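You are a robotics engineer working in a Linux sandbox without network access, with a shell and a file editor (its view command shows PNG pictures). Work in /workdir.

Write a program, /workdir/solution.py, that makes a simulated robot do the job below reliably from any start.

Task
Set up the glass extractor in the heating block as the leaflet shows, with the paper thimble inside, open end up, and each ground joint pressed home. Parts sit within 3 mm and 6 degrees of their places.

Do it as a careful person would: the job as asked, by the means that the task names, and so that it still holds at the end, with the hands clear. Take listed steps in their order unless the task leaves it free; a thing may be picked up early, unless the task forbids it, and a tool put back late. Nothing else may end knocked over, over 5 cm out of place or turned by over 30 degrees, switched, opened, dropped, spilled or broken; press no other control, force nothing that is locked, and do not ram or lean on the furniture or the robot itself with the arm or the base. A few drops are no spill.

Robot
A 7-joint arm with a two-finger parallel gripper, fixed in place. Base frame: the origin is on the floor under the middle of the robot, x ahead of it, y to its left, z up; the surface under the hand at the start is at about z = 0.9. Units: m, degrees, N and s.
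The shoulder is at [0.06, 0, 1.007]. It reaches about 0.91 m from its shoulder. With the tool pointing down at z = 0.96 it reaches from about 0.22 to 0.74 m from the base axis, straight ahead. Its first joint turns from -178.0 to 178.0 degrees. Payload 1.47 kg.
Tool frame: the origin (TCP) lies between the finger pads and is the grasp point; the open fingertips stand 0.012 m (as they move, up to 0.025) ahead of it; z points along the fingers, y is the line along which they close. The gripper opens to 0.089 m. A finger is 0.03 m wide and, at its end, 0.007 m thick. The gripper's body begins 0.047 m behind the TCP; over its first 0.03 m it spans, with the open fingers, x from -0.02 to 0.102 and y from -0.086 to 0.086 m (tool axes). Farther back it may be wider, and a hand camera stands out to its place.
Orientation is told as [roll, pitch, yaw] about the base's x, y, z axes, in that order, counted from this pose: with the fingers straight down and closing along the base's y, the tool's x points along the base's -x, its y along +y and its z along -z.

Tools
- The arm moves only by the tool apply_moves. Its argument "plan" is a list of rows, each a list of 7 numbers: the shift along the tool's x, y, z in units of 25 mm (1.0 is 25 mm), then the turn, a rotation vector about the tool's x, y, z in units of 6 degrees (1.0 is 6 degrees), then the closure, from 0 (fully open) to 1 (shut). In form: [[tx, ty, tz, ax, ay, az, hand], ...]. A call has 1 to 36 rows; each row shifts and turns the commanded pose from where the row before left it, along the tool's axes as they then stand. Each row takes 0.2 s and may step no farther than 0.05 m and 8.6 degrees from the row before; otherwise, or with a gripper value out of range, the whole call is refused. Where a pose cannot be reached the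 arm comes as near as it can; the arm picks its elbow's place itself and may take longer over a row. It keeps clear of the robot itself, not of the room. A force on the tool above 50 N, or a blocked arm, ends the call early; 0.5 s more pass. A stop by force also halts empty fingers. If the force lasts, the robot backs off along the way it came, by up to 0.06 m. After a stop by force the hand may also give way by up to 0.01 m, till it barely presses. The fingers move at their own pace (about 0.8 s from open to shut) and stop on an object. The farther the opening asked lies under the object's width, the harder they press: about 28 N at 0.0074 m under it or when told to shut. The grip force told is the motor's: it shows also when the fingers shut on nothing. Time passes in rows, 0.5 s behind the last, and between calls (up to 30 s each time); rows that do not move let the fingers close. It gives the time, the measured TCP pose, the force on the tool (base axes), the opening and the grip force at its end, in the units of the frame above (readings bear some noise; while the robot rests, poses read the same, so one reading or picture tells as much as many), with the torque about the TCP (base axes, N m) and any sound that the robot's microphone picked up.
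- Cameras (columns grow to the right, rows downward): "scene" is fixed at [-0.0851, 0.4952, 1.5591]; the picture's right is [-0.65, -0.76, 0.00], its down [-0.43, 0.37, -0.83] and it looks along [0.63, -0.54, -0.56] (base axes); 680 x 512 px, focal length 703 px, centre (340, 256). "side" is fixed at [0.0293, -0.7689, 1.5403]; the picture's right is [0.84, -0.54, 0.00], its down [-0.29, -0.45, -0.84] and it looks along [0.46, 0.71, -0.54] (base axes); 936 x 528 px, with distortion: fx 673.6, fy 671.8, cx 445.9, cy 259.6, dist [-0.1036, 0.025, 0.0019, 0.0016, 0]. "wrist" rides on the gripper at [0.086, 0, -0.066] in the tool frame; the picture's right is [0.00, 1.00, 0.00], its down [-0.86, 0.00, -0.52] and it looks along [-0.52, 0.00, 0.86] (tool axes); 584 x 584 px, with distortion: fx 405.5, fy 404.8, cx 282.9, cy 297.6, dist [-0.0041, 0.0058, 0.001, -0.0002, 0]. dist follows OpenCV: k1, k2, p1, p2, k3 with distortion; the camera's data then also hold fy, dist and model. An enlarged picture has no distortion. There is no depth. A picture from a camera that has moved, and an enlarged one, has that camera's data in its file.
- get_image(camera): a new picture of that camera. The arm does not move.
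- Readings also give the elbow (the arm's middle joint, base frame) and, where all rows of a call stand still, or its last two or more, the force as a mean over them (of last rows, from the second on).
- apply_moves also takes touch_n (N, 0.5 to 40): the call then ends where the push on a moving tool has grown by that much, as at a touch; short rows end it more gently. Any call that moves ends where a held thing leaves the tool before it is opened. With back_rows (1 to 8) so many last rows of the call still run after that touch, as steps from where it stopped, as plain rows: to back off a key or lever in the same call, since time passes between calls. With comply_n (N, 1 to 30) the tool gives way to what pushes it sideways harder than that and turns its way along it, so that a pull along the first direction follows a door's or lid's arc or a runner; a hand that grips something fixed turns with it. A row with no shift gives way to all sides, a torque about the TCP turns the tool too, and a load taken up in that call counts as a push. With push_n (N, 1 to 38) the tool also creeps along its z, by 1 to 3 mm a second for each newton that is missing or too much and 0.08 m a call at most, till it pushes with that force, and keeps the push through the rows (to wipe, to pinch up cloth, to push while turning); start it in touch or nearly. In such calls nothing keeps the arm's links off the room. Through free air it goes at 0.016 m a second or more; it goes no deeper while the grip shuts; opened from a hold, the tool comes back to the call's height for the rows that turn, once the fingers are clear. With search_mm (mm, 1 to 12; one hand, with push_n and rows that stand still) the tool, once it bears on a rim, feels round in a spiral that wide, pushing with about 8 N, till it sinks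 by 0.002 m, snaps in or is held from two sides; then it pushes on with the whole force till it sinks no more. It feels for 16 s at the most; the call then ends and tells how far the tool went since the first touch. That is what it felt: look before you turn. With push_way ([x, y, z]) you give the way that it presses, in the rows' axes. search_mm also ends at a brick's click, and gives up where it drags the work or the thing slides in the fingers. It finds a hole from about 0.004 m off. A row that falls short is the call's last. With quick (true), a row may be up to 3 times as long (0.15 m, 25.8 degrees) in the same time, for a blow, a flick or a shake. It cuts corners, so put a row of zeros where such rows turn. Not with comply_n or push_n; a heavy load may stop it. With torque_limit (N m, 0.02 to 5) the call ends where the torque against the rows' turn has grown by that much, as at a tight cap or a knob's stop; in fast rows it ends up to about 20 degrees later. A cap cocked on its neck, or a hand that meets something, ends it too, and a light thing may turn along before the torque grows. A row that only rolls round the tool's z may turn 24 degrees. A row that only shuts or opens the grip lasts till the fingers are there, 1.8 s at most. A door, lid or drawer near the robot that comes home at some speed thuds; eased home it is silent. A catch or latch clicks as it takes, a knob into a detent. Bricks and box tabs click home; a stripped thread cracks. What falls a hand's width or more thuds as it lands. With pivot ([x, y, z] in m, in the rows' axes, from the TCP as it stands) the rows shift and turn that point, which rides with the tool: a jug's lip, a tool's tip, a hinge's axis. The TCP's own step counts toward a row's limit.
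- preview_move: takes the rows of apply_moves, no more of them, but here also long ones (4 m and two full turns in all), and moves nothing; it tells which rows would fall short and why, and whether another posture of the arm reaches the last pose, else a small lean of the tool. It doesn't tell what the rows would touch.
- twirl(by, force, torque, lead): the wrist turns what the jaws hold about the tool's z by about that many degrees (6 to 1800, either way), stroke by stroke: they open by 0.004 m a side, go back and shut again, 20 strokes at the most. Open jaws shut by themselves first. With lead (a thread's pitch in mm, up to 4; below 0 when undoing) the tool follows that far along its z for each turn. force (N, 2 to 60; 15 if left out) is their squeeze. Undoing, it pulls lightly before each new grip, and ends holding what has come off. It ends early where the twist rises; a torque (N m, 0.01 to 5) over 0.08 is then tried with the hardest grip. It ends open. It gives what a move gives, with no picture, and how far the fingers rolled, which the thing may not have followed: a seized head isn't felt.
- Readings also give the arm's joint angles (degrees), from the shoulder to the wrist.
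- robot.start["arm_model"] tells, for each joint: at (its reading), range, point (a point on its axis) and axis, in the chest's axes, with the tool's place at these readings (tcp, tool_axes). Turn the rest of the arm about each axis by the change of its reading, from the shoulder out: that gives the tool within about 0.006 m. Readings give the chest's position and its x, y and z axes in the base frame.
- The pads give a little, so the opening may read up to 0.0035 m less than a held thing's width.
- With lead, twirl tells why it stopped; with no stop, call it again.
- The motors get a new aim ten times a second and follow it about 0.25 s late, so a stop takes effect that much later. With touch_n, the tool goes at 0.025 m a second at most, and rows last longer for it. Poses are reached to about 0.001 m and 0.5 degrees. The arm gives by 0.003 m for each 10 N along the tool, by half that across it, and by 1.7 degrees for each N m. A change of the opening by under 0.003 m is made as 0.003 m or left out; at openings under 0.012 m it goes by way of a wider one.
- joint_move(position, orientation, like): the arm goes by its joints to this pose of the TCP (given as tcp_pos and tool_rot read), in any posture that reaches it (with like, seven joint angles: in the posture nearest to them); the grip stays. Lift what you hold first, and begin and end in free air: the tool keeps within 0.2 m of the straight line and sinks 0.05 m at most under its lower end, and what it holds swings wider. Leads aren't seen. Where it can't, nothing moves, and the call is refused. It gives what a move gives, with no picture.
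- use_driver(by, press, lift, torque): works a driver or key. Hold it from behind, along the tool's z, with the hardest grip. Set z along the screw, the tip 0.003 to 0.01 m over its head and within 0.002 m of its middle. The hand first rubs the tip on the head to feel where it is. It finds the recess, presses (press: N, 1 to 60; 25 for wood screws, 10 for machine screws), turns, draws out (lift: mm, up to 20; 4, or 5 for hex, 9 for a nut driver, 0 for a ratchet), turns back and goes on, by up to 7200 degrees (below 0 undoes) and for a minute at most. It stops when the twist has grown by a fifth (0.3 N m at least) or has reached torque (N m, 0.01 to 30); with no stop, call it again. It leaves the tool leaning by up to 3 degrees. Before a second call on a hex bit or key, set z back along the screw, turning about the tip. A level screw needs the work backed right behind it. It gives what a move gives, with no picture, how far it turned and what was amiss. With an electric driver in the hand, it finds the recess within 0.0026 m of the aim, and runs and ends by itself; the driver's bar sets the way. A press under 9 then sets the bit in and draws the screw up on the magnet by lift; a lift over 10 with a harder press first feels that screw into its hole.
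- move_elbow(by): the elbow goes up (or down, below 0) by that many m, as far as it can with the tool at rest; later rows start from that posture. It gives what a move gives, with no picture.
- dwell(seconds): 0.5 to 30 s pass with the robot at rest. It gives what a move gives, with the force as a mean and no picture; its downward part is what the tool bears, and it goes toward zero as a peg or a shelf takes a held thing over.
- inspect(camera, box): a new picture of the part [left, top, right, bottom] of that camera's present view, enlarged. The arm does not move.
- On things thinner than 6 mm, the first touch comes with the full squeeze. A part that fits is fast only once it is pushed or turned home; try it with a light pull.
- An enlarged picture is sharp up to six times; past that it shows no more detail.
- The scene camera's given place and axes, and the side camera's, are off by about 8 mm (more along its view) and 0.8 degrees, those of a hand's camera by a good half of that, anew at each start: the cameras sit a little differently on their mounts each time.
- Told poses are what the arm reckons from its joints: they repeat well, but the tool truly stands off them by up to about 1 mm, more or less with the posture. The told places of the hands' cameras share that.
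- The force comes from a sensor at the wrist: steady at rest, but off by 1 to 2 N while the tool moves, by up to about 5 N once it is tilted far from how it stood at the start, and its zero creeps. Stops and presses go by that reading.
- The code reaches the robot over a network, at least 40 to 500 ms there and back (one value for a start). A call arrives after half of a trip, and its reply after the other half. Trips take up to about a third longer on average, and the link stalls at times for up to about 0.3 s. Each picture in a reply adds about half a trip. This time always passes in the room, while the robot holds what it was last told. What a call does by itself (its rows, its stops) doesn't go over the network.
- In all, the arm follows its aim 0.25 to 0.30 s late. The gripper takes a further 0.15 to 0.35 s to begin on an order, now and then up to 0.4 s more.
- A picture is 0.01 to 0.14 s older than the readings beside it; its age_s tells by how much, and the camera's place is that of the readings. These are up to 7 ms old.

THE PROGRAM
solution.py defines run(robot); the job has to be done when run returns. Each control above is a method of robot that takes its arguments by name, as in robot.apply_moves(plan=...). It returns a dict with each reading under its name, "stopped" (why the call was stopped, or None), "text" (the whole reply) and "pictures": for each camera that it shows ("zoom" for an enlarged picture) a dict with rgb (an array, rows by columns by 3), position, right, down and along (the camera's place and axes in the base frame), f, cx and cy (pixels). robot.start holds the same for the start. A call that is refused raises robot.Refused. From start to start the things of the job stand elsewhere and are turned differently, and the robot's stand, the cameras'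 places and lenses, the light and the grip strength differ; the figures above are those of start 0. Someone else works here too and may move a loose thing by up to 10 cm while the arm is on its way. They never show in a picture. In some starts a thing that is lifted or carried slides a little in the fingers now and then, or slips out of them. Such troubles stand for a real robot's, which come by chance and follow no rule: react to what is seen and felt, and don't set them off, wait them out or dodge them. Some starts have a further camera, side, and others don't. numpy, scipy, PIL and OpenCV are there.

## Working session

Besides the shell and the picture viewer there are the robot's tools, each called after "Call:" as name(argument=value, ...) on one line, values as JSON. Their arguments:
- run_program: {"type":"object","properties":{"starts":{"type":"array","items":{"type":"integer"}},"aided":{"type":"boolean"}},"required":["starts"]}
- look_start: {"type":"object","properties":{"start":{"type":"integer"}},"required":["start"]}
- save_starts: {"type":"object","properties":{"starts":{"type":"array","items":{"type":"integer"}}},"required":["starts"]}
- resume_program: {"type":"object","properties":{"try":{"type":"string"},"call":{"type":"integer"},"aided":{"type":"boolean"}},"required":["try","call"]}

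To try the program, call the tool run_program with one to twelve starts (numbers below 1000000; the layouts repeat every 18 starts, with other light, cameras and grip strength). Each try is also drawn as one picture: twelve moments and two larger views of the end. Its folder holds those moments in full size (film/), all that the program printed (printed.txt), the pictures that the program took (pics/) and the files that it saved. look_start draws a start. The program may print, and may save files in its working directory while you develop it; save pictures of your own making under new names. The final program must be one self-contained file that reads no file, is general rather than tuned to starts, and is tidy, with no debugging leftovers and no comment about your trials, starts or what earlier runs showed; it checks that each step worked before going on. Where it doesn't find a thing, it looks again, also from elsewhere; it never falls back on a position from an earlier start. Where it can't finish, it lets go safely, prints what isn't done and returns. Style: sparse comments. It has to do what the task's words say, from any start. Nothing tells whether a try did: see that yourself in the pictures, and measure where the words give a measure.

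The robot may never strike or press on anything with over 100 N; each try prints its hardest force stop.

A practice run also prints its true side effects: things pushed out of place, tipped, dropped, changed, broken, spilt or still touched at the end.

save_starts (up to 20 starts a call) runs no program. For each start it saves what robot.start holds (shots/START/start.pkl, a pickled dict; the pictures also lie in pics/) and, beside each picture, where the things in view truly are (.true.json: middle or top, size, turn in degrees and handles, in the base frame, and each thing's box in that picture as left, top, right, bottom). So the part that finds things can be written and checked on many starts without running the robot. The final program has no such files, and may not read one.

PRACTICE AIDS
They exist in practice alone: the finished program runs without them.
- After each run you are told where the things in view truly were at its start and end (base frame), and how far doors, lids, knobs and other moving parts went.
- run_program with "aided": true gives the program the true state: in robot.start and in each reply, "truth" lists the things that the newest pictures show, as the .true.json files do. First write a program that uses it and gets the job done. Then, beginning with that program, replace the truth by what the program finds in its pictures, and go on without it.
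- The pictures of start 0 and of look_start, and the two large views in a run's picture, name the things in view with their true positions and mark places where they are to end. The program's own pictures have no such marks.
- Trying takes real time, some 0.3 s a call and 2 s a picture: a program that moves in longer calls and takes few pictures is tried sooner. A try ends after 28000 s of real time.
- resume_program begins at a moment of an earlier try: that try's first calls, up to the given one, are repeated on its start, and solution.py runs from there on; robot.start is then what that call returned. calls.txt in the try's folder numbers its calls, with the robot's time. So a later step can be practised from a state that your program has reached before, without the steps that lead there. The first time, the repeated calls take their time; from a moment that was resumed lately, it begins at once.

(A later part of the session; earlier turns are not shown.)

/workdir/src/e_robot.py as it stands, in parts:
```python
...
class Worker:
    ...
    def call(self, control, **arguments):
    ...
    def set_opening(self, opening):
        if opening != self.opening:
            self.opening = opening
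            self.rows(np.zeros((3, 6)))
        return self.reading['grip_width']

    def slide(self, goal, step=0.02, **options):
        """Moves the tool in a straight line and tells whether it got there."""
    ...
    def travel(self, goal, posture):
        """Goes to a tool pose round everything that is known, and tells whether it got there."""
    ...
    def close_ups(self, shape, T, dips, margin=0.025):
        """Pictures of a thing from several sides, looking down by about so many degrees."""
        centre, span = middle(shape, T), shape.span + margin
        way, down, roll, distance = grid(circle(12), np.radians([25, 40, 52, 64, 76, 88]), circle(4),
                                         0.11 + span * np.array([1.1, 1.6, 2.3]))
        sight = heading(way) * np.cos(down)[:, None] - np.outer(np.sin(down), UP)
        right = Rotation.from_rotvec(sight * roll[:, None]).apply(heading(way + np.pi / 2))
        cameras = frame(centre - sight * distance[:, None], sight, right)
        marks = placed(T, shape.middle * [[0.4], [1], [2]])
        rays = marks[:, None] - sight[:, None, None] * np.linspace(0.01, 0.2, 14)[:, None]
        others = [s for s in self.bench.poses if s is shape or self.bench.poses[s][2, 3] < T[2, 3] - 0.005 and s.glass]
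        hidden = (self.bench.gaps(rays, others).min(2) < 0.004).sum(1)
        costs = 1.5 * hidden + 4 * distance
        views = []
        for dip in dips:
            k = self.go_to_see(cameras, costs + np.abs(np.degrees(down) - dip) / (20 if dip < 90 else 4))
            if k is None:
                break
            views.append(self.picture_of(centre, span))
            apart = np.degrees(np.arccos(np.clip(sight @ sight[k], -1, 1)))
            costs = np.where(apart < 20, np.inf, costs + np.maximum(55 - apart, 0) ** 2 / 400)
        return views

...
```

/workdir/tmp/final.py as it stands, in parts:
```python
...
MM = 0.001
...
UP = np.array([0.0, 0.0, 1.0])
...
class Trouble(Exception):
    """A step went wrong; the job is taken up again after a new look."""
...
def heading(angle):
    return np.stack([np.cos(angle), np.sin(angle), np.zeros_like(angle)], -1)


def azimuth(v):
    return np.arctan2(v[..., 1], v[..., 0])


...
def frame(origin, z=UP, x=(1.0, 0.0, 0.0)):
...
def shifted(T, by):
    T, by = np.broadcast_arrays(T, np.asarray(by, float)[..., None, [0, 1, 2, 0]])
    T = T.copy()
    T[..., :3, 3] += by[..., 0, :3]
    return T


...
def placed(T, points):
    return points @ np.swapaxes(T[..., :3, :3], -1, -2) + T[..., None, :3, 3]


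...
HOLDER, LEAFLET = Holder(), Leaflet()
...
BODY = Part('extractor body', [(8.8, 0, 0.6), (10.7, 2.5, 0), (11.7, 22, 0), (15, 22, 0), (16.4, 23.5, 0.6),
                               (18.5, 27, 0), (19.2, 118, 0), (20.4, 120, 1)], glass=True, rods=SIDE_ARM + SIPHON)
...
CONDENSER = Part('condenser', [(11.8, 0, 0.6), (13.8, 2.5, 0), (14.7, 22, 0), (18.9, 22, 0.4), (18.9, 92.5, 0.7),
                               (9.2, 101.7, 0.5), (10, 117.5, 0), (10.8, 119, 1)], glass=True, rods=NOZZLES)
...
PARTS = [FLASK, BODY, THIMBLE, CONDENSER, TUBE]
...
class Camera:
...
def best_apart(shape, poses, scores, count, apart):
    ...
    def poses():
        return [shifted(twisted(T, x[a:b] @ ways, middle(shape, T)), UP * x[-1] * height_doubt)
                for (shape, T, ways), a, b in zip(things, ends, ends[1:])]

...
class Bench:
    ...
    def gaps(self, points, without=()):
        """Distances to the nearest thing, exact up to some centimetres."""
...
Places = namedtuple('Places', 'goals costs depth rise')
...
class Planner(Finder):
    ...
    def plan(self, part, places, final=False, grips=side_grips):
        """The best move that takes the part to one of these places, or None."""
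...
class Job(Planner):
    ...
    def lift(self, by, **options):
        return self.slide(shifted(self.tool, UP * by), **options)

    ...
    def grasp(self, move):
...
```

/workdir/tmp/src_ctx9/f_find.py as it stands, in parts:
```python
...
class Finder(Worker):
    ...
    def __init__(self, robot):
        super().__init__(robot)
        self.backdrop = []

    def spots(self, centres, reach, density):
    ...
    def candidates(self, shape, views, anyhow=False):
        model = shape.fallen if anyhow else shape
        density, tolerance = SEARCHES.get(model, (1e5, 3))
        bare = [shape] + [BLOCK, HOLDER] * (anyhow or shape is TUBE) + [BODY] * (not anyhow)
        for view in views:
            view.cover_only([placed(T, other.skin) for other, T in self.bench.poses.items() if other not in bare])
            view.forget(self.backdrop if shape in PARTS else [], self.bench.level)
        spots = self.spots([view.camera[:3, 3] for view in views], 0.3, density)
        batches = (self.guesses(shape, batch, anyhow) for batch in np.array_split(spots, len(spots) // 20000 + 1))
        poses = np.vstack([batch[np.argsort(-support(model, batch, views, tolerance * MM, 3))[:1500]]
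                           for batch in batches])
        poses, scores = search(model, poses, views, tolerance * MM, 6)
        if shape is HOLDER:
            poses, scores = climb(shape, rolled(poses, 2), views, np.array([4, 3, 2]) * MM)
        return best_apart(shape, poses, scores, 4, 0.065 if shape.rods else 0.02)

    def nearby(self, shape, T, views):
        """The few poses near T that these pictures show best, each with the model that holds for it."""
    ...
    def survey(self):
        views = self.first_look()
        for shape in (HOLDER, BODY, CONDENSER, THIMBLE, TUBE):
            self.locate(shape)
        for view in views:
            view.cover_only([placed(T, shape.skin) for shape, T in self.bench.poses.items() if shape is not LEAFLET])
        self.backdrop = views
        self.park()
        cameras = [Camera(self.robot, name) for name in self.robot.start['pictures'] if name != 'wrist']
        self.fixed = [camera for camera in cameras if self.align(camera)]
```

```bash
cd /workdir && cat src/c_vision.py
```

```text
class View:
    """A picture with its camera; doubt is how far (m) the camera may truly be from where it is thought."""

    def __init__(self, picture, mount_error=np.eye(4), table_colour=None, hidden=(), doubt=0.0004):
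        self.rgb = picture['rgb']
        self.told = frame(picture['position'], picture['along'], picture['right'])
        self.camera = self.told @ mount_error
        self.f, self.centre, self.doubt = picture['f'], np.array([picture['cx'], picture['cy']]) - 0.5, doubt
        self.size = np.array(self.rgb.shape[1::-1])
        self.packed = cv2.GaussianBlur(self.rgb.astype(np.uint16) * 256, (0, 0), 0.8)
        self.noise = max(float(np.median(np.abs(self.gradients()[0][::2, ::2]))) * 1.5, 0.25)
        self.table_colour = np.median(self.logarithm()[::2, ::2], (0, 1)) if table_colour is None else table_colour
        self.hidden = list(hidden)
        self.cover_only([])

    def logarithm(self):
        return np.log(self.packed / np.float32(256) + 3)

    def gradients(self):
        return [cv2.Sobel(self.packed, cv2.CV_32F, *way, scale=1 / 2048) for way in ((1, 0), (0, 1))]

    def sample(self, pixels):
        return cv2.remap(self.packed, pixels.astype(np.float32), None, cv2.INTER_LINEAR,
                         borderMode=cv2.BORDER_REPLICATE) / np.float32(256)

    def project(self, points):
        p = local(self.camera, points)
        return self.f * p[..., :2] / np.maximum(p[..., 2:], 0.02) + self.centre

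    def aim_at(self, level):
        return self.camera[:3, 3] + self.camera[:3, 2] * (level - self.camera[2, 3]) / self.camera[2, 2]

    def scale(self, point):
        return self.f / max(local(self.camera, point)[2], 0.05)

    def shows(self, points):
        u, v = np.round(self.project(points)).astype(int).T
        inside = (u >= 0) & (v >= 0) & (u < self.size[0]) & (v < self.size[1])
        return inside & (self.covered[np.clip(v, 0, self.size[1] - 1), np.clip(u, 0, self.size[0] - 1)] == 0)

    def cover_only(self, outlines):
        """Leaves the robot and what each of these sets of points spans out of account."""
        self.covered, self.cache = np.zeros(self.rgb.shape[:2], np.uint8), {}
        for points in self.hidden + outlines:
            points = points[local(self.camera, points)[:, 2] > 0.02]
            if len(points) > 2:
                hull = cv2.convexHull(np.clip(self.project(points), -9999, 9999).astype(np.int32))
                cv2.fillConvexPoly(self.covered, hull, 1)
                cv2.polylines(self.covered, [hull], True, 1, 7)

    def colour(self, name):
        r, g, b = np.moveaxis(self.logarithm() - np.float32(self.table_colour), -1, 0)
        red, blue = r - g, b - g
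        tests = {'wood': (red - 0.1, -blue - 0.15, 0.7 - red),
                 'red': ((red - 0.45) / 2,),
                 'blue': ((blue - red - 0.5) / 3, (b + 1.3) / 3),
                 'teal': ((-red - 0.06) * 1.5, blue + 0.25, 0.7 - g),
                 'green': (-red - 0.07, (-blue - 0.1) / 2),
                 'white': (blue - 0.05,),
                 'dark': ((np.median(r[::4, ::4]) - r - 0.9) / 3,)}
        return np.clip(np.min(tests[name], 0) / 0.1, 0, 1)

    def sharp_edges(self):
        """Directions of sharp edges as doubled angles, of a length up to 1; soft shadows give none."""
        if 'sharp' not in self.cache:
            gx, gy = (g - cv2.GaussianBlur(g, (0, 0), 2) for g in self.gradients())
            xx, yy, xy = (cv2.GaussianBlur((a * b).mean(2), (0, 0), 1.2) for a, b in ((gx, gx), (gy, gy), (gx, gy)))
            power = xx + yy
            usual = np.median(power if self.covered.all() else power[self.covered == 0]) + 0.02
            nearby = cv2.dilate(power, np.ones((7, 7)))
            way = np.dstack([xx - yy, 2 * xy]) / (power + 4 * usual + 0.2 * nearby)[..., None]
            self.cache['sharp'] = np.rint(120 * way * (self.covered == 0)[..., None]).astype(np.int8)
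        return self.cache['sharp'] * PERCENT

    def forget(self, earlier, level):
        """Drops the edges that earlier pictures show at the same places on the table."""
        square = self.aim_at(level) + 0.03 * heading(circle(4))
        self.sharp_edges()
        for view in earlier:
            warp = cv2.getPerspectiveTransform(*(np.float32(each.project(square)) for each in (view, self)))
            old = cv2.dilate(np.uint8(np.abs(view.sharp_edges()).max(2) > 0.4), np.ones((5, 5)))
            self.cache['sharp'][cv2.warpPerspective(old, warp, self.size.tolist()) > 0] = 0

    def field(self, kind, blur):
        """Edge directions, glints or a colour, spread over so many pixels: in per cent, with a border of zeros."""
        blur = 1.4 ** round(np.log(max(blur, 0.7)) / np.log(1.4))
        if self.cache.get(kind, [None])[0] != blur:
            if kind in ('edges', 'glints'):
                way = self.sharp_edges()
                size = np.hypot(way[..., :1], way[..., 1:])
            if kind == 'edges':
                spread = cv2.GaussianBlur(np.dstack([way * size, size ** 2]), (0, 0), blur)
                out = spread[..., :2] / (spread[..., 2:] + 0.12)
            elif kind == 'glints':
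                out = np.clip(cv2.GaussianBlur(size, (0, 0), 4 + blur) * 4 - 0.6, 0, 1)
            else:
                out = np.minimum(cv2.GaussianBlur(self.colour(kind) * (self.covered == 0), (0, 0), blur + 1) * 1.5, 1)
            out = np.rint(100 * np.dstack([out, self.covered == 0])).astype(np.int8)
            self.cache[kind] = blur, np.pad(out, ((1, 1), (1, 1), (0, 0)))
        return self.cache[kind][1]

    def pick(self, field, p):
        depth = np.maximum(p[..., 2], 0.02)
        u, v = (np.clip(p[..., k] / depth * self.f + (self.centre[k] + 1.5), 0, self.size[k] + 1).astype(np.int32)
                for k in (0, 1))
        return field.reshape(-1, field.shape[2]).take(v * field.shape[1] + u, 0) * PERCENT

    def evidence(self, shape, poses, blur, every=1):
        """How well the picture bears out each pose (about -0.2 to 0.8), and the share of the thing in sight."""
        seen_from = (np.linalg.inv(self.camera) @ poses).astype(np.float32)
        eye = -np.einsum('nji,nj->ni', seen_from[:, :3, :3], seen_from[:, :3, 3])
        points, tangents, weight = shape.outline(eye, every)
        p, t = placed(seen_from, points), tangents @ seen_from[:, :3, :3].transpose(0, 2, 1)
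        du, dv = (t[..., k] * p[..., 2] - t[..., 2] * p[..., k] for k in (0, 1))
        found = self.pick(self.field('edges', blur), p)
        match = ((dv * dv - du * du) * found[..., 0] - 2 * du * dv * found[..., 1]) / (du * du + dv * dv + 1e-14)
        score = (weight * (match - 0.2) * found[..., 2]).sum(1) / (shape.usual_weight / every)
        weight = np.maximum(weight, 0)
        for colour, spots, share, either in shape.spots:
            tint = self.pick(self.field(colour, blur), placed(seen_from, spots.astype(np.float32)))
            tint = tint.reshape(len(poses), -1, either, 2).max(2)
            score += share * ((tint[..., 0] - 0.3 * (share > 0)) * tint[..., 1]).mean(1)
        return score, (weight * found[..., 2]).sum(1) / (weight.sum(1) + 1e-9)

    def best_evidence(self, shape, T):
        """The evidence for a pose, granted that the camera may be off by a little."""
        shifts = np.c_[(*grid(*[np.linspace(-MM, MM, 9)] * 2),)] @ self.camera[:3, :2].T
        return self.evidence(shape, shifted(T, shifts), 0.5 * MM * self.scale(middle(shape, T)))[0].max()

    def offsets(self, shape, T, width):
        """Outline points, the way in which each can be measured, how far off the edge lies there, and how surely."""
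        points, tangents, weight = (a[0] for a in shape.outline(local(T, self.camera[None, :3, 3])))
        points, tangents = placed(T, points), tangents @ T[:3, :3].T
        keep = (weight > 0) & self.shows(points)
        if keep.sum() < 4:
            return np.zeros((0, 3)), np.zeros((0, 3)), np.zeros(0), np.zeros(0)
        points, tangents, weight = points[keep], tangents[keep], weight[keep]
        scale = self.scale(points.mean(0))
        at = self.project(points)
        along = unit(self.project(points + 1e-4 * tangents) - at)
        across = along[:, ::-1] * [-1, 1]
        sigma = max(width * scale, 1.0)
        steps = np.linspace(-2.5, 2.5, 2 * int(2.5 * sigma + 3) + 1) * sigma
        strip = np.linspace(-1, 1, 5) * np.clip(0.0015 * scale, 2, 7)
        where = at[:, None, None] + steps[:, None, None] * across[:, None, None] + strip[:, None] * along[:, None, None]
        where = where.reshape(len(at), -1, 2)
        slopes = [(self.sample(where + d[:, None]) - self.sample(where - d[:, None])) / 2 for d in (across, along)]
        over, beside = ((slope.reshape(len(at), len(steps), 5, 3).mean(2) ** 2).mean(2) for slope in slopes)
        power = np.maximum(over - 3 * beside, 0)
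        strength = power / (power + 3 * self.noise ** 2 + 0.25 * power.max(1, keepdims=True))
        pull = strength ** 2 * np.exp(-0.5 * (steps / sigma) ** 2)
        total = pull.sum(1) * (steps[1] - steps[0])
        offset = pull @ steps / (pull.sum(1) + 1e-9)
        gradient = np.stack([((self.project(points + 1e-4 * e) - at) * across).sum(1) for e in np.eye(3)], 1) / 1e-4
        return points, gradient / scale, offset / scale, weight * total / (total + 0.25)


class Camera:
    def __init__(self, robot, name):
        self.robot, self.name = robot, name
        self.lens = View(robot.start['pictures'][name])
        self.barrel = robot.start['pictures'][name].get('dist', [0])[0]
        self.error, self.table_colour = np.eye(4), None

    def picture(self, at, half, hidden):
        """The part of the camera's view round a pixel, enlarged."""
        half = np.clip(half, self.lens.size / 12, self.lens.size / 2)
        at = np.clip(at, half, self.lens.size - half)
        time.sleep(0.15)
        box = [int(side) for side in (*(at - half), *(at + half))]
        zoom = self.robot.inspect(camera=self.name, box=box)['pictures']['zoom']
        return View(zoom, self.error, self.table_colour, hidden, 0.0006 if self.name == 'wrist' else 0.001)

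    def picture_of(self, centre, span, hidden):
        self.lens.camera = self.lens.told @ self.error
        off = self.lens.project(centre) - self.lens.centre
        at = self.lens.centre + off * (1 + self.barrel * min(off @ off / self.lens.f ** 2, 1))
        return self.picture(at, span * self.lens.scale(centre) * self.lens.size / self.lens.size.min(), hidden)


def support(shape, poses, views, tolerance, every=1):
    """Mean evidence over the views that show the thing."""
    score, seen = np.zeros((2, len(poses)))
    centres = middle(shape, poses)
    for view in views:
        slack = 0.5 * shape.span * view.scale(centres.mean(0))
        inside = np.flatnonzero((np.abs(view.project(centres) - view.size / 2) < view.size / 2 + slack).all(1))
        for batch in np.array_split(inside, len(inside) // 600 + 1) if len(inside) else ():
            evidence, share = view.evidence(shape, poses[batch], tolerance * view.scale(centres[inside].mean(0)), every)
            score[batch] += evidence
            seen[batch] += share
    return score / np.maximum(seen, 0.85) ** 0.8 * min(len(views), 2) ** -0.2


def middle(shape, T):
    return placed(T, shape.middle)[..., 0, :]


def best_apart(shape, poses, scores, count, apart):
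    marks = np.c_[middle(shape, poses), 0.03 * poses[:, :3, 2], 0.015 * poses[:, :3, 0] * (not isinstance(shape, Part))]
    order, chosen = np.argsort(-scores)[:count * 60], []
    while len(order) and len(chosen) < count:
        chosen.append(order[0])
        order = order[np.linalg.norm(marks[order] - marks[order[0]], axis=1) > apart]
    return poses[chosen], scores[chosen]


def climb(shape, poses, views, tolerances, tries=60, ways=None):
    """Random hill climbing from each pose."""
    ways = [liberty(shape, T) if ways is None else ways for T in poses]
    for tolerance in tolerances:
        twists = np.array([RANDOM.normal(size=(tries, len(w))) @ w for w in ways]) * tolerance / MM
        twists *= np.r_[0, RANDOM.uniform(0.2, 1.2, tries - 1)][:, None]
        trials = twisted(np.repeat(poses, tries, 0), twists.reshape(-1, 6), np.repeat(middle(shape, poses), tries, 0))
        scores = support(shape, trials, views, tolerance).reshape(-1, tries)
        poses = trials.reshape(-1, tries, 4, 4)[np.arange(len(poses)), scores.argmax(1)]
    return poses, scores.max(1)


Fit = namedtuple('Fit', 'poses scores views mount')


def fit(things, views, widths=(2, 1.4, 1, 0.7, 0.5, 0.5), mount=None, height_doubt=0.0):
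    """Least squares on the edges of (shape, pose, freedom) triples.

    With mount, the camera's mounting error is fitted too, and with height_doubt a common height of the things.
    """
    ends = np.cumsum([0] + [len(ways) for _, _, ways in things])
    common = ends[-1] + 3 * len(views)
    x = np.zeros(common + 7)
    mount_doubt = np.array([0.007] * 3 + [0.012] * 3)
    cameras, views = [view.camera for view in views], [copy.copy(view) for view in views]

    def poses():
        return [shifted(twisted(T, x[a:b] @ ways, middle(shape, T)), UP * x[-1] * height_doubt)
                for (shape, T, ways), a, b in zip(things, ends, ends[1:])]

    def correction():
        return twisted(np.eye(4), x[common:-1] * mount_doubt, 0)

    for width in np.repeat(widths, 2) * MM:
        normal, right = np.eye(len(x)), -x
        for k, view in enumerate(views):
            own = slice(ends[-1] + 3 * k, ends[-1] + 3 * k + 3)
            view.camera = shifted(cameras[k] @ correction(), x[own] * view.doubt)
            for (shape, _, ways), T, a, b in zip(things, poses(), ends, ends[1:]):
                points, way, offset, weight = view.offsets(shape, T, width)
                rows = np.zeros((len(points), len(x)))
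                rows[:, a:b] = np.c_[way, np.cross(points - middle(shape, T), way)] @ ways.T
                rows[:, own] = -way * view.doubt
                if mount is not None:
                    seen = way @ view.camera[:3, :3]
                    rows[:, common:-1] = -np.c_[seen, np.cross(local(view.camera, points), seen)] * mount_doubt
                    rows[:, -1] = way[:, 2] * height_doubt
                weight = weight / (1 + (offset / width) ** 2) / (width + 0.0003) ** 2
                normal, right = normal + rows.T @ (rows * weight[:, None]), right + rows.T @ (weight * offset)
        x = x + np.linalg.solve(normal, right)
    scores = [support(shape, T[None], views, 0.5 * MM)[0] for (shape, _, _), T in zip(things, poses())]
    return Fit(poses(), scores, views, None if mount is None else mount @ correction())
```

View /workdir/tmp/a.png

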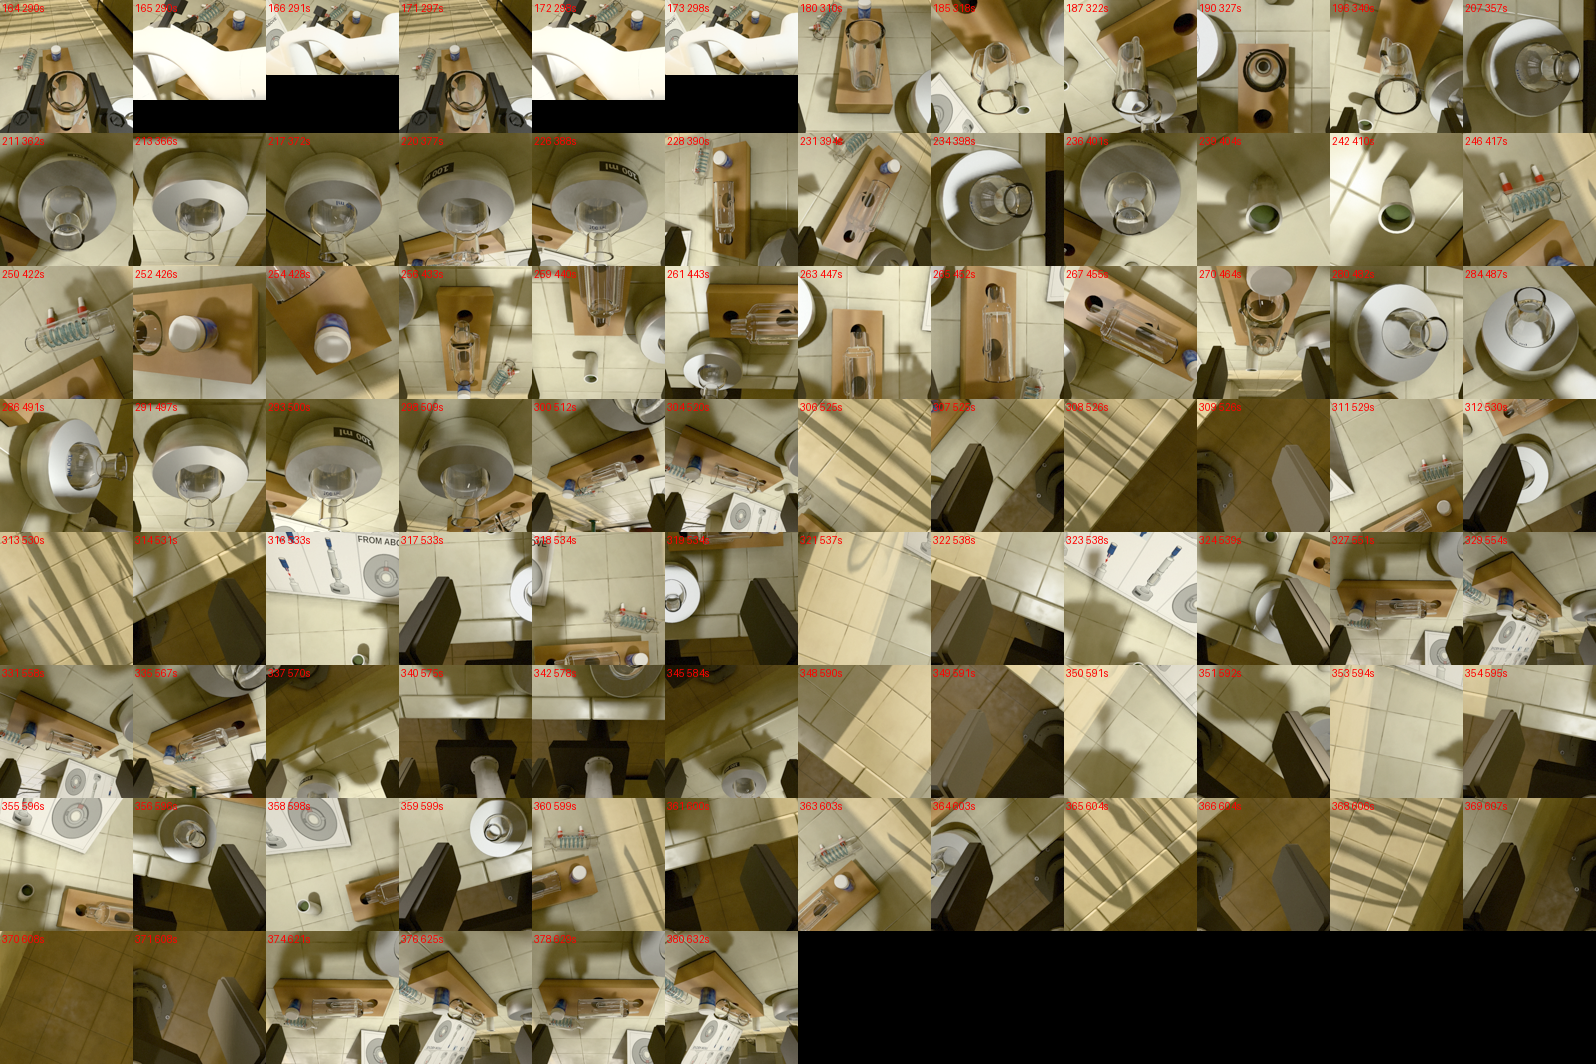

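```bash
cd /workdir && awk '$1>=180 && $1<=420' runs/054_start110/calls.txt | awk '{printf "%s:%s:%s ", $1,int($2),substr($NF,1,4)}' | fold -w 200; ls runs/054_start110/pics | head -12; cat runs/054_start110/pics/$(ls runs/054_start110/pics | grep json | sed -n 50p)
```

```text
180:310:insp 181:312:join 182:315:join 183:316:join 184:317:join 185:318:insp 186:321:join 187:321:insp 188:324:join 189:326:join 190:326:insp 191:332:appl 192:333:join 193:335:join 194:338:join 195:3
39:join 196:340:insp 197:341:appl 198:343:appl 199:345:appl 200:347:appl 201:348:join 202:350:dwel 203:352:appl 204:354:join 205:355:join 206:356:join 207:357:insp 208:358:join 209:360:join 210:361:jo
in 211:362:insp 212:365:join 213:365:insp 214:367:join 215:370:join 216:371:join 217:372:insp 218:374:join 219:376:join 220:376:insp 221:377:join 222:380:join 223:383:join 224:386:join 225:387:join 22
6:387:insp 227:389:join 228:390:insp 229:392:join 230:393:join 231:394:insp 232:396:join 233:397:join 234:398:insp 235:400:join 236:400:insp 237:403:join 238:404:join 239:404:insp 240:407:join 241:409
:join 242:410:insp 243:413:join 244:415:join 245:416:join 246:417:insp 247:418:join 248:420:join 249:421:join 250:422:insp 251:425:join 252:426:insp 253:428:join 254:428:insp 255:432:join 256:433:insp
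 257:436:join 258:439:join 259:439:insp 260:442:join 261:442:insp 262:446:join 263:446:insp 264:451:join 265:451:insp 266:455:join 267:455:insp 268:460:appl 269:463:join 270:463:insp 271:465:appl 272:
467:appl 273:470:appl 274:471:appl 275:473:dwel 276:476:appl 277:477:join 278:480:join 279:481:join 280:482:insp 281:483:join 282:485:join 283:486:join 284:487:insp 285:490:join 286:490:insp 287:492:j
oin 288:493:join 289:495:join 290:496:join 291:496:insp 292:499:join 293:499:insp 294:500:join 295:504:join 296:507:join 297:508:join 298:508:insp 299:511:join 300:511:insp 301:514:join 302:517:join 3
03:520:join 304:520:insp 305:524:join 306:524:insp 307:525:insp 308:525:insp 309:526:insp 310:528:join 311:529:insp 312:529:insp 313:530:insp 314:530:insp 315:532:join 316:532:insp 317:533:insp 318:53
3:insp 319:534:insp 320:536:join 321:537:insp 322:537:insp 323:538:insp 324:538:insp 325:548:join 326:550:join 327:550:insp 328:553:join 329:554:insp 330:557:join 331:557:insp 332:560:join 333:563:joi
n 334:566:join 335:566:insp 336:569:join 337:569:insp 338:572:join 339:574:join 340:575:insp 341:577:join 342:578:insp 343:580:join 344:583:join 345:583:insp 346:587:join 347:589:join 348:590:insp 349
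:590:insp 350:591:insp 351:591:insp 352:594:join 353:594:insp 354:595:insp 355:595:insp 356:596:insp 357:597:join 358:598:insp 359:598:insp 360:599:insp 361:599:insp 362:602:join 363:602:insp 364:603:
insp 365:603:insp 366:604:insp 367:606:join 368:606:insp 369:607:insp 370:607:insp 371:608:insp 372:618:join 373:620:join 374:621:insp 375:624:join 376:624:insp 377:628:join 378:628:insp 379:631:join 
380:632:insp 381:634:join 382:636:join 383:638:join 384:640:join 385:640:insp 386:642:join 387:643:join 388:645:join 389:646:join 390:647:insp 391:650:join 392:650:insp 393:652:join 394:653:join 395:6
55:join 396:658:join 397:661:join 398:664:join 399:664:insp 400:667:join 401:670:join 402:670:insp 403:671:insp 404:671:insp 405:672:insp 406:674:join 407:674:insp 408:675:insp 409:675:insp 410:676:in
sp 411:678:join 412:678:insp 413:679:insp 414:679:insp 415:680:insp 416:682:join 417:683:insp 418:683:insp 419:684:insp 420:684:insp 000_scene.json
000_scene.png
000_side.json
000_side.png
000_wrist.json
000_wrist.png
003_zoom.json
003_zoom.png
005_zoom.json
005_zoom.png
006_zoom.json
006_zoom.png
{"position": [0.4688, -0.2007, 1.0561], "right": [-1.0, 0.0018, 0.0002], "down": [0.0013, 0.642, 0.7666], "along": [0.0012, 0.7666, -0.642], "f": 663.3, "cx": 276.1, "cy": 286.8, "age_s": 0.094}
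```

```bash
cd /workdir && cp -r src tmp/src_ctx10 && python3 - <<'E'
import re
def sub(f,a,b):
    s=open(f).read(); assert s.count(a)==1,(f,a,s.count(a)); open(f,'w').write(s.replace(a,b))
sub('src/e_robot.py',"""        hidden = (self.bench.gaps(rays, others).min(2) < 0.004).sum(1)
""","""        hidden = (self.bench.gaps(rays, others + PARTS * (shape is HOLDER)).min(2) < 0.004).sum(1)
""")
sub('src/f_find.py',"""        self.backdrop = []
""","""        self.backdrop, self.holder_way = [], np.zeros(3)
""")
sub('src/f_find.py',"""np.array([4, 3, 2]) * MM)
        return best_apart(shape, poses, scores, 4,""","""np.array([4, 3, 2]) * MM)
            # Its ends look alike once a part lies on it, and a shift does not turn it round.
            scores -= poses[:, :3, 0] @ self.holder_way < 0
        return best_apart(shape, poses, scores, 4,""")
sub('src/f_find.py',"""        self.backdrop = views
""","""        self.backdrop, self.holder_way = views, self.bench.poses[HOLDER][:3, 0]
""")
E
diff -r src tmp/src_ctx10
cat > src/x_ontop2.py <<'E'
_carry=Job.carry; TODO=[BODY,CONDENSER]
def carry(job,move):
    part=move.part
    if part not in TODO: return _carry(job,move)
    H=job.bench.poses[HOLDER]; rng=np.random.default_rng(int(abs(H[0,3])*1e5))
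    spots=placed(H,np.array([[x,0,0.036+part.radius+0.002] for x in (-0.045,-0.03,-0.015)]))
    axis=heading(azimuth(H[:3,0])+np.r_[rng.uniform(-0.25,0.25,4),np.pi+rng.uniform(-0.25,0.25,4)])
    goals=np.array([frame(s-a*part.length/2,a,x*sg) for s in spots for a in axis for sg in (1,-1) for x in ((np.cross(UP,a),) if part is BODY else (UP,))])
    m=job.plan(part,Places(goals,rng.uniform(0,3,len(goals)),0.0,0.045))
    if not m: print('no test plan'); return _carry(job,move)
    TODO.remove(part)
    job.grasp(m); job.lift(0.05); job.travel(shifted(m.goal@m.grip,UP*m.rise),m.over_goal); job.slide(m.goal@m.grip,touch_n=4)
    job.held=None; job.set_opening(m.opening); job.call('dwell',seconds=2); job.lift(0.06)
    job.bench.ghosts+=[(part,m.goal)]
    raise Trouble('test drop of the '+part.name)
Job.carry=carry
E
bash build.sh a_geo b_parts c_vision d_arm e_robot f_find g_plan h_job x_dev x_ontop2; python3 -c "import solution"; cat lg.sh
```

```text
diff -r src/e_robot.py tmp/src_ctx10/e_robot.py
132c132
<         hidden = (self.bench.gaps(rays, others + PARTS * (shape is HOLDER)).min(2) < 0.004).sum(1)
---
>         hidden = (self.bench.gaps(rays, others).min(2) < 0.004).sum(1)
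diff -r src/f_find.py tmp/src_ctx10/f_find.py
83c83
<         self.backdrop, self.holder_way = [], np.zeros(3)
---
>         self.backdrop = []
142,143d141
<             # Its ends look alike once a part lies on it, and a shift does not turn it round.
<             scores -= poses[:, :3, 0] @ self.holder_way < 0
290c288
<         self.backdrop, self.holder_way = views, self.bench.poses[HOLDER][:3, 0]
---
>         self.backdrop = views
# usage: lg.sh RUNPREFIX REGEX
for d in $(ls -d /workdir/runs/$1* ); do echo "== $(basename $d)"; grep -E "$2" $d/log.txt | sed 's/  */ /g; s/\[ /[/g; s/ \]/]/g; s/ tilt 0.0\/0//'; done
```

Call:
run_program(starts=[110,104,107,109,111,114], aided=true)

```text
start 110: the program ran to its end; ended at 1296 s after 755 calls; force stops 0; side effects: none; picture: runs/055_start110/film.png
truly, at the start (base frame, m): heating block middle [0.469, -0.04, 0.923], turned -84.0 degrees; extraction flask middle [0.552, 0.178, 0.942], turned 158.0 degrees; paper thimble middle [0.609, 0.048, 0.93], turned 4.0 degrees; extractor body middle [0.681, -0.066, 0.918], turned 8.0 degrees; coil condenser middle [0.69, -0.261, 0.915], turned -14.0 degrees; drying tube middle [0.595, -0.239, 0.948], turned -90.0 degrees; glassware holder middle [0.595, -0.159, 0.918], turned -90.0 degrees
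truly, at the end (base frame, m): heating block middle [0.469, -0.04, 0.923], turned -84.0 degrees; extraction flask middle [0.469, -0.039, 0.956], turned 132.0 degrees; paper thimble middle [0.466, -0.039, 1.041], turned -22.0 degrees; extractor body middle [0.469, -0.043, 1.037], turned -84.0 degrees; coil condenser middle [0.481, -0.038, 1.135], turned -84.0 degrees; drying tube middle [0.469, -0.039, 1.207], turned -69.0 degrees
truly, parts that move: jet pump knob turns from 0 (shut) to 180 (open) degrees: 0 at the start, 0 to 0 on the way, 0 at the end
Setback: test drop of the extractor body.
Setback: the extractor body slipped out of the fingers.
Setback: the extractor body slipped out of the fingers.
Setback: test drop of the condenser.
The extractor is set up.

start 104: the program ran to its end; ended at 901 s after 509 calls; force stops 0; side effects: none; picture: runs/055_start104/film.png
truly, at the start (base frame, m): heating block middle [0.447, 0.194, 0.923], turned -146.0 degrees; extraction flask middle [0.634, 0.401, 0.942], turned 114.0 degrees; paper thimble middle [0.572, 0.032, 0.93], turned -74.0 degrees; extractor body middle [0.385, -0.161, 0.918], turned 4.0 degrees; coil condenser middle [0.374, -0.04, 0.92], turned 17.0 degrees; drying tube middle [0.454, -0.162, 0.948], turned -89.0 degrees
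truly, at the end (base frame, m): heating block middle [0.447, 0.194, 0.923], turned -146.0 degrees; extraction flask middle [0.446, 0.194, 0.956], turned 99.0 degrees; paper thimble middle [0.447, 0.195, 1.041], turned -58.0 degrees; extractor body middle [0.443, 0.192, 1.037], turned -146.0 degrees; coil condenser middle [0.453, 0.184, 1.135], turned -146.0 degrees; drying tube middle [0.446, 0.194, 1.207], turned -44.0 degrees
Setback: test drop of the extractor body.
Setback: test drop of the condenser.
The extractor is set up.

start 107: the program ran to its end; ended at 794 s after 500 calls; force stops 0; side effects: none; picture: runs/055_start107/film.png
truly, at the start (base frame, m): heating block middle [0.646, 0.152, 0.923], turned -145.0 degrees; extraction flask middle [0.459, -0.092, 0.942], turned -151.0 degrees; paper thimble middle [0.606, 0.28, 0.93], turned 29.0 degrees; extractor body middle [0.512, 0.255, 0.918], turned 66.0 degrees; coil condenser middle [0.693, 0.027, 0.916], turned -49.0 degrees; drying tube middle [0.587, -0.208, 0.948], turned -95.0 degrees; glassware holder middle [0.595, -0.128, 0.918], turned -95.0 degrees
truly, at the end (base frame, m): heating block middle [0.646, 0.152, 0.923], turned -145.0 degrees; extraction flask middle [0.646, 0.153, 0.956], turned -121.0 degrees; paper thimble middle [0.646, 0.154, 1.041], turned 28.0 degrees; extractor body middle [0.643, 0.151, 1.037], turned -145.0 degrees; coil condenser middle [0.653, 0.143, 1.135], turned -144.0 degrees; drying tube middle [0.646, 0.153, 1.207], turned 9.0 degrees
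Setback: test drop of the extractor body.
Setback: test drop of the condenser.
The extractor is set up.

start 109: the program ran to its end; ended at 1242 s after 726 calls; force stops 0; side effects: none; picture: runs/055_start109/film.png
truly, at the start (base frame, m): heating block middle [0.476, -0.062, 0.923], turned 96.0 degrees; extraction flask middle [0.554, 0.327, 0.942], turned -40.0 degrees; paper thimble middle [0.54, 0.185, 0.93], turned 21.0 degrees; extractor body middle [0.628, 0.094, 0.918], turned -32.0 degrees; coil condenser middle [0.522, 0.051, 0.915], turned -48.0 degrees; drying tube middle [0.617, -0.258, 0.948], turned -85.0 degrees; glassware holder middle [0.609, -0.178, 0.918], turned -85.0 degrees
truly, at the end (base frame, m): heating block middle [0.476, -0.062, 0.923], turned 96.0 degrees; extraction flask middle [0.476, -0.063, 0.956], turned -86.0 degrees; paper thimble middle [0.476, -0.063, 1.041], turned -5.0 degrees; extractor body middle [0.476, -0.059, 1.037], turned 95.0 degrees; coil condenser middle [0.463, -0.064, 1.135], turned 96.0 degrees; drying tube middle [0.476, -0.063, 1.207], turned -69.0 degrees
truly, parts that move: jet pump knob turns from 0 (shut) to 180 (open) degrees: 0 at the start, 0 to 0 on the way, 0 at the end
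Setback: test drop of the extractor body.
Setback: the extractor body does not go into its place.
Setback: test drop of the condenser.
The extractor is set up.

start 111: the program ran to its end; ended at 919 s after 550 calls; force stops 0; side effects: none; picture: runs/055_start111/film.png
truly, at the start (base frame, m): heating block middle [0.372, -0.404, 0.923], turned -107.0 degrees; extraction flask middle [0.46, -0.251, 0.942], turned 115.0 degrees; paper thimble middle [0.563, -0.326, 0.93], turned 175.0 degrees; extractor body middle [0.114, -0.769, 0.918], turned -58.0 degrees; coil condenser middle [-0.015, -0.675, 0.915], turned -74.0 degrees; drying tube middle [0.072, -0.691, 0.948], turned -155.0 degrees
truly, at the end (base frame, m): heating block middle [0.372, -0.404, 0.923], turned -107.0 degrees; extraction flask middle [0.372, -0.404, 0.956], turned 101.0 degrees; paper thimble middle [0.37, -0.403, 1.041], turned 172.0 degrees; extractor body middle [0.371, -0.407, 1.037], turned -107.0 degrees; coil condenser middle [0.384, -0.407, 1.135], turned -106.0 degrees; drying tube middle [0.372, -0.404, 1.207], turned -124.0 degrees
truly, parts that move: jet pump knob turns from 0 (shut) to 180 (open) degrees: 0 at the start, 0 to 0 on the way, 0 at the end
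Setback: test drop of the extractor body.
Setback: test drop of the condenser.
The extractor is set up.

start 114: the program ran to its end; ended at 968 s after 581 calls; force stops 0; side effects: none; picture: runs/055_start114/film.png
truly, at the start (base frame, m): heating block middle [0.497, 0.103, 0.923], turned 101.0 degrees; extraction flask middle [0.429, 0.26, 0.942], turned -133.0 degrees; paper thimble middle [0.369, 0.138, 0.93], turned 6.0 degrees; extractor body middle [0.397, -0.286, 0.918], turned 133.0 degrees; coil condenser middle [0.307, -0.262, 0.923], turned -5.0 degrees; drying tube middle [0.371, -0.211, 0.948], turned -82.0 degrees; glassware holder middle [0.36, -0.131, 0.918], turned -82.0 degrees
truly, at the end (base frame, m): heating block middle [0.497, 0.103, 0.923], turned 101.0 degrees; extraction flask middle [0.498, 0.102, 0.956], turned -148.0 degrees; paper thimble middle [0.5, 0.102, 1.041], turned -19.0 degrees; extractor body middle [0.497, 0.106, 1.037], turned 102.0 degrees; coil condenser middle [0.485, 0.1, 1.135], turned 102.0 degrees; drying tube middle [0.498, 0.102, 1.207], turned -37.0 degrees
Setback: test drop of the extractor body.
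Setback: test drop of the condenser.
The extractor is set up.
```

```bash
cd /workdir; bash lg.sh 055_ 'confirm holder|candidate holder|trouble|EXC|peak' | cut -c1-170; echo; grep -n -B14 -A12 'does not go into' runs/055_start109/log.txt | sed 's/  */ /g' | cut -c1-200
```

```text
== 055_start104
8 t74 p22 confirm holder e[-0.4 0.3 0.5] dyaw -0.4 1.83
24 t238 p50 trouble block test drop of the extractor body
26 t273 p58 confirm holder e[-0.4 0.3 0.5] dyaw -0.4 0.89
27 t288 p74 candidate holder e[-0.2 1.6 0.5] dyaw -0.5 0.56 [5.6 4.4 3.7 2.6]
28 t305 p76 confirm holder e[-0.3 0.2 0.5] dyaw -0.4 1.11
54 t572 p118 trouble block test drop of the condenser
56 t593 p122 confirm holder e[-0.1 0.3 0.5] dyaw -0.4 1.21
peak MB 380 cpu 142
== 055_start107
8 t70 p22 confirm holder e[0.3 1.1 0.4] dyaw -0.3 2.04
24 t209 p48 trouble block test drop of the extractor body
26 t244 p56 confirm holder e[0. 1.2 0.4] dyaw -0.3 1.06
52 t472 p93 trouble block test drop of the condenser
54 t516 p101 confirm holder e[0.1 1.1 0.4] dyaw -0.4 1.28
peak MB 299 cpu 134
== 055_start109
8 t67 p22 confirm holder e[-0.5 -1.8 -0.2] dyaw 0.2 2.27
24 t208 p50 trouble block test drop of the extractor body
26 t236 p58 confirm holder e[0.2 -0.7 -0.2] dyaw 0.3 1.54
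53 t580 p153 trouble block the extractor body does not go into its place
59 t640 p167 confirm holder e[0. -0.6 -0.2] dyaw 0.3 2.16
86 t884 p211 trouble block test drop of the condenser
88 t930 p219 confirm holder e[-0.4 -1.9 -0.2] dyaw 0.1 1.63
peak MB 377 cpu 271
== 055_start110
8 t70 p22 confirm holder e[0.1 -0. -0.7] dyaw -0.1 1.97
24 t208 p50 trouble block test drop of the extractor body
26 t236 p58 confirm holder e[0.3 -0.3 -0.7] dyaw -0.1 1.54
44 t373 p83 trouble block the extractor body slipped out of the fingers
46 t415 p91 confirm holder e[0.1 -0.4 -0.7] dyaw -0.1 1.73
63 t609 p133 trouble block the extractor body slipped out of the fingers
65 t640 p141 confirm holder e[0.1 -0.2 -0.7] dyaw -0.2 1.77
96 t918 p189 trouble block test drop of the condenser
98 t974 p197 confirm holder e[0.2 -0.3 -0.7] dyaw -0.1 1.23
peak MB 572 cpu 221
== 055_start111
8 t65 p22 confirm holder e[0.1 -0.4 -0.5] dyaw 0.4 2.22
26 t260 p68 trouble block test drop of the extractor body
28 t302 p76 confirm holder e[0.1 -0.3 -0.5] dyaw 0.3 1.80
54 t552 p118 trouble block test drop of the condenser
56 t605 p126 confirm holder e[-0.7 -0.6 -0.5] dyaw -0.5 1.42
peak MB 321 cpu 152
== 055_start114
8 t79 p22 confirm holder e[0.3 -0.2 -0.3] dyaw 0.1 1.98
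24 t232 p50 trouble block test drop of the extractor body
26 t271 p58 confirm holder e[0.8 -0.4 -0.3] dyaw 0.1 0.78
27 t289 p74 candidate holder e[-0. -1.2 -0.3] dyaw -0.2 0.41 [4.1 3.5 3.1 3.]
28 t307 p76 confirm holder e[0.2 -0.2 -0.3] dyaw 0.1 0.97
29 t316 p78 confirm holder e[-98.7 75.8 -0.3] dyaw 84.9 0.24
30 t325 p80 confirm holder e[-91.6 57.4 -0.3] dyaw -79.5 -0.07
31 t333 p82 confirm holder e[-80.7 35.2 -0.3] dyaw -62.5 -0.08
32 t352 p102 candidate holder e[0.6 -0.4 -0.3] dyaw -0.8 0.57 [5.7 3.7 3.4 3.1]
33 t371 p104 confirm holder e[0.3 -0.3 -0.3] dyaw 0.1 1.08
59 t621 p146 trouble block test drop of the condenser
61 t660 p154 confirm holder e[0.7 0. -0.3] dyaw 0.2 1.06
peak MB 348 cpu 147

43-40 t429 p118 confirm body e[-195.1 -477.2 -33.9] dyaw 77.0 tilt 94.9/89 0.24
44-41 t436 p120 confirm body e[-226.9 -397.3 -33.3] dyaw 166.4 tilt 89.2/89 0.14
45-42 t452 p136 candidate body e[-334.6 701.9 -29.5] dyaw -108.2 tilt 90.0/89 0.36 [3.6 3.5 3.3 3.3 3.3]
46-43 t490 p138 confirm body e[-345.9 706.9 -35.5] dyaw -107.7 tilt 88.2/89 0.36
47-44 t510 p140 confirm body e[-439.2 -147.9 -33.6] dyaw 159.4 tilt 93.3/89 0.15
48-45 t527 p142 confirm body e[-343.9 592.1 -34.9] dyaw 72.4 tilt 88.8/89 0.27
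49-46 t536 p144 confirm body e[-456.1 476.1 -30.3] dyaw -21.5 tilt 92.1/89 0.12
50-47 t545 p146 confirm body e[-466.4 404.8 -31. ] dyaw -16.9 tilt 89.7/89 -0.03
51-48 t545 p146 move body a75^ s117 w41 c2.7 to [ 0.601 -0.094 0.914]
52-49 t555 p147 hover body e[ 6.2 -33.1 -2.6] dyaw -171.2 tilt 90.7/89 0.24
53- #308 z 0.9724 F [-1.1, 0.2, 3.3] M [0.06, 0.05, -0.01] w 0.0422 27.80
54-50 t563 p150 held body e[ 4.6 -32.4 -1.3] dyaw -171.7 tilt 90.6/89 0.39 0.40 [-0. -0.2 -0.1] [-4.1 -0.3 0.8] [-0.1 -0. -0. ]
55-51 t572 p153 held body e[ -4.7 2.8 -32.1] dyaw 57.0 tilt 0.6/179 0.36 0.46 [-0.6 0. 0.5] [-7.4 -2.9 3.3] [0. 0.3 0. ]
56-52 t578 p153 lower body -7.89 [0. 0. 0.]
57:53 t580 p153 trouble block the extractor body does not go into its place
58-54 t588 p156 held body e[ -5.5 -31.9 -2.6] dyaw -177.3 tilt 90.3/89 0.44 0.47 [ 0.1 -0. -0. ] [-3.8 -0.9 1.8] [-0. -0. -0.]
59-55 t594 p156 lower body -7.58 [0. 0. 0.]
60-56 t599 p159 held body e[ -4.6 -31.8 -1.4] dyaw -173.8 tilt 90.5/89 0.39 0.42 [-0.4 -0. -0. ] [-5. 1.4 3.5] [-0. 0.1 0. ]
61-57 t605 p159 lower body -7.29 [0. 0. 0.]
62-58 t624 p161 confirm block e[ 0.1 -0.7 -0.2] dyaw 0.5 tilt 0.0/0 2.00
63-59 t640 p167 confirm holder e[ 0. -0.6 -0.2] dyaw 0.3 tilt 0.0/0 2.16
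64-60 t645 p169 confirm flask e[-0.1 -0.8 0.3] tilt 0.0/0 2.19
65-61 t655 p171 confirm thimble e[-0.2 -1.4 -0.2] tilt 0.0/0 2.10
66-62 t664 p173 confirm condenser e[ 0.3 -0.8 -0.6] dyaw 1.7 tilt 90.4/90 2.39
67-63 t672 p175 confirm tube e[-0.8 -0.8 0.3] tilt 0.0/0 2.26
68-64 t680 p177 confirm body e[ 1. -1. -1.6] dyaw -0.1 tilt 89.1/89 1.79
69-65 t690 p179 confirm body e[ 1. -1.4 -0.9] dyaw -0.8 tilt 88.0/89 1.62
```

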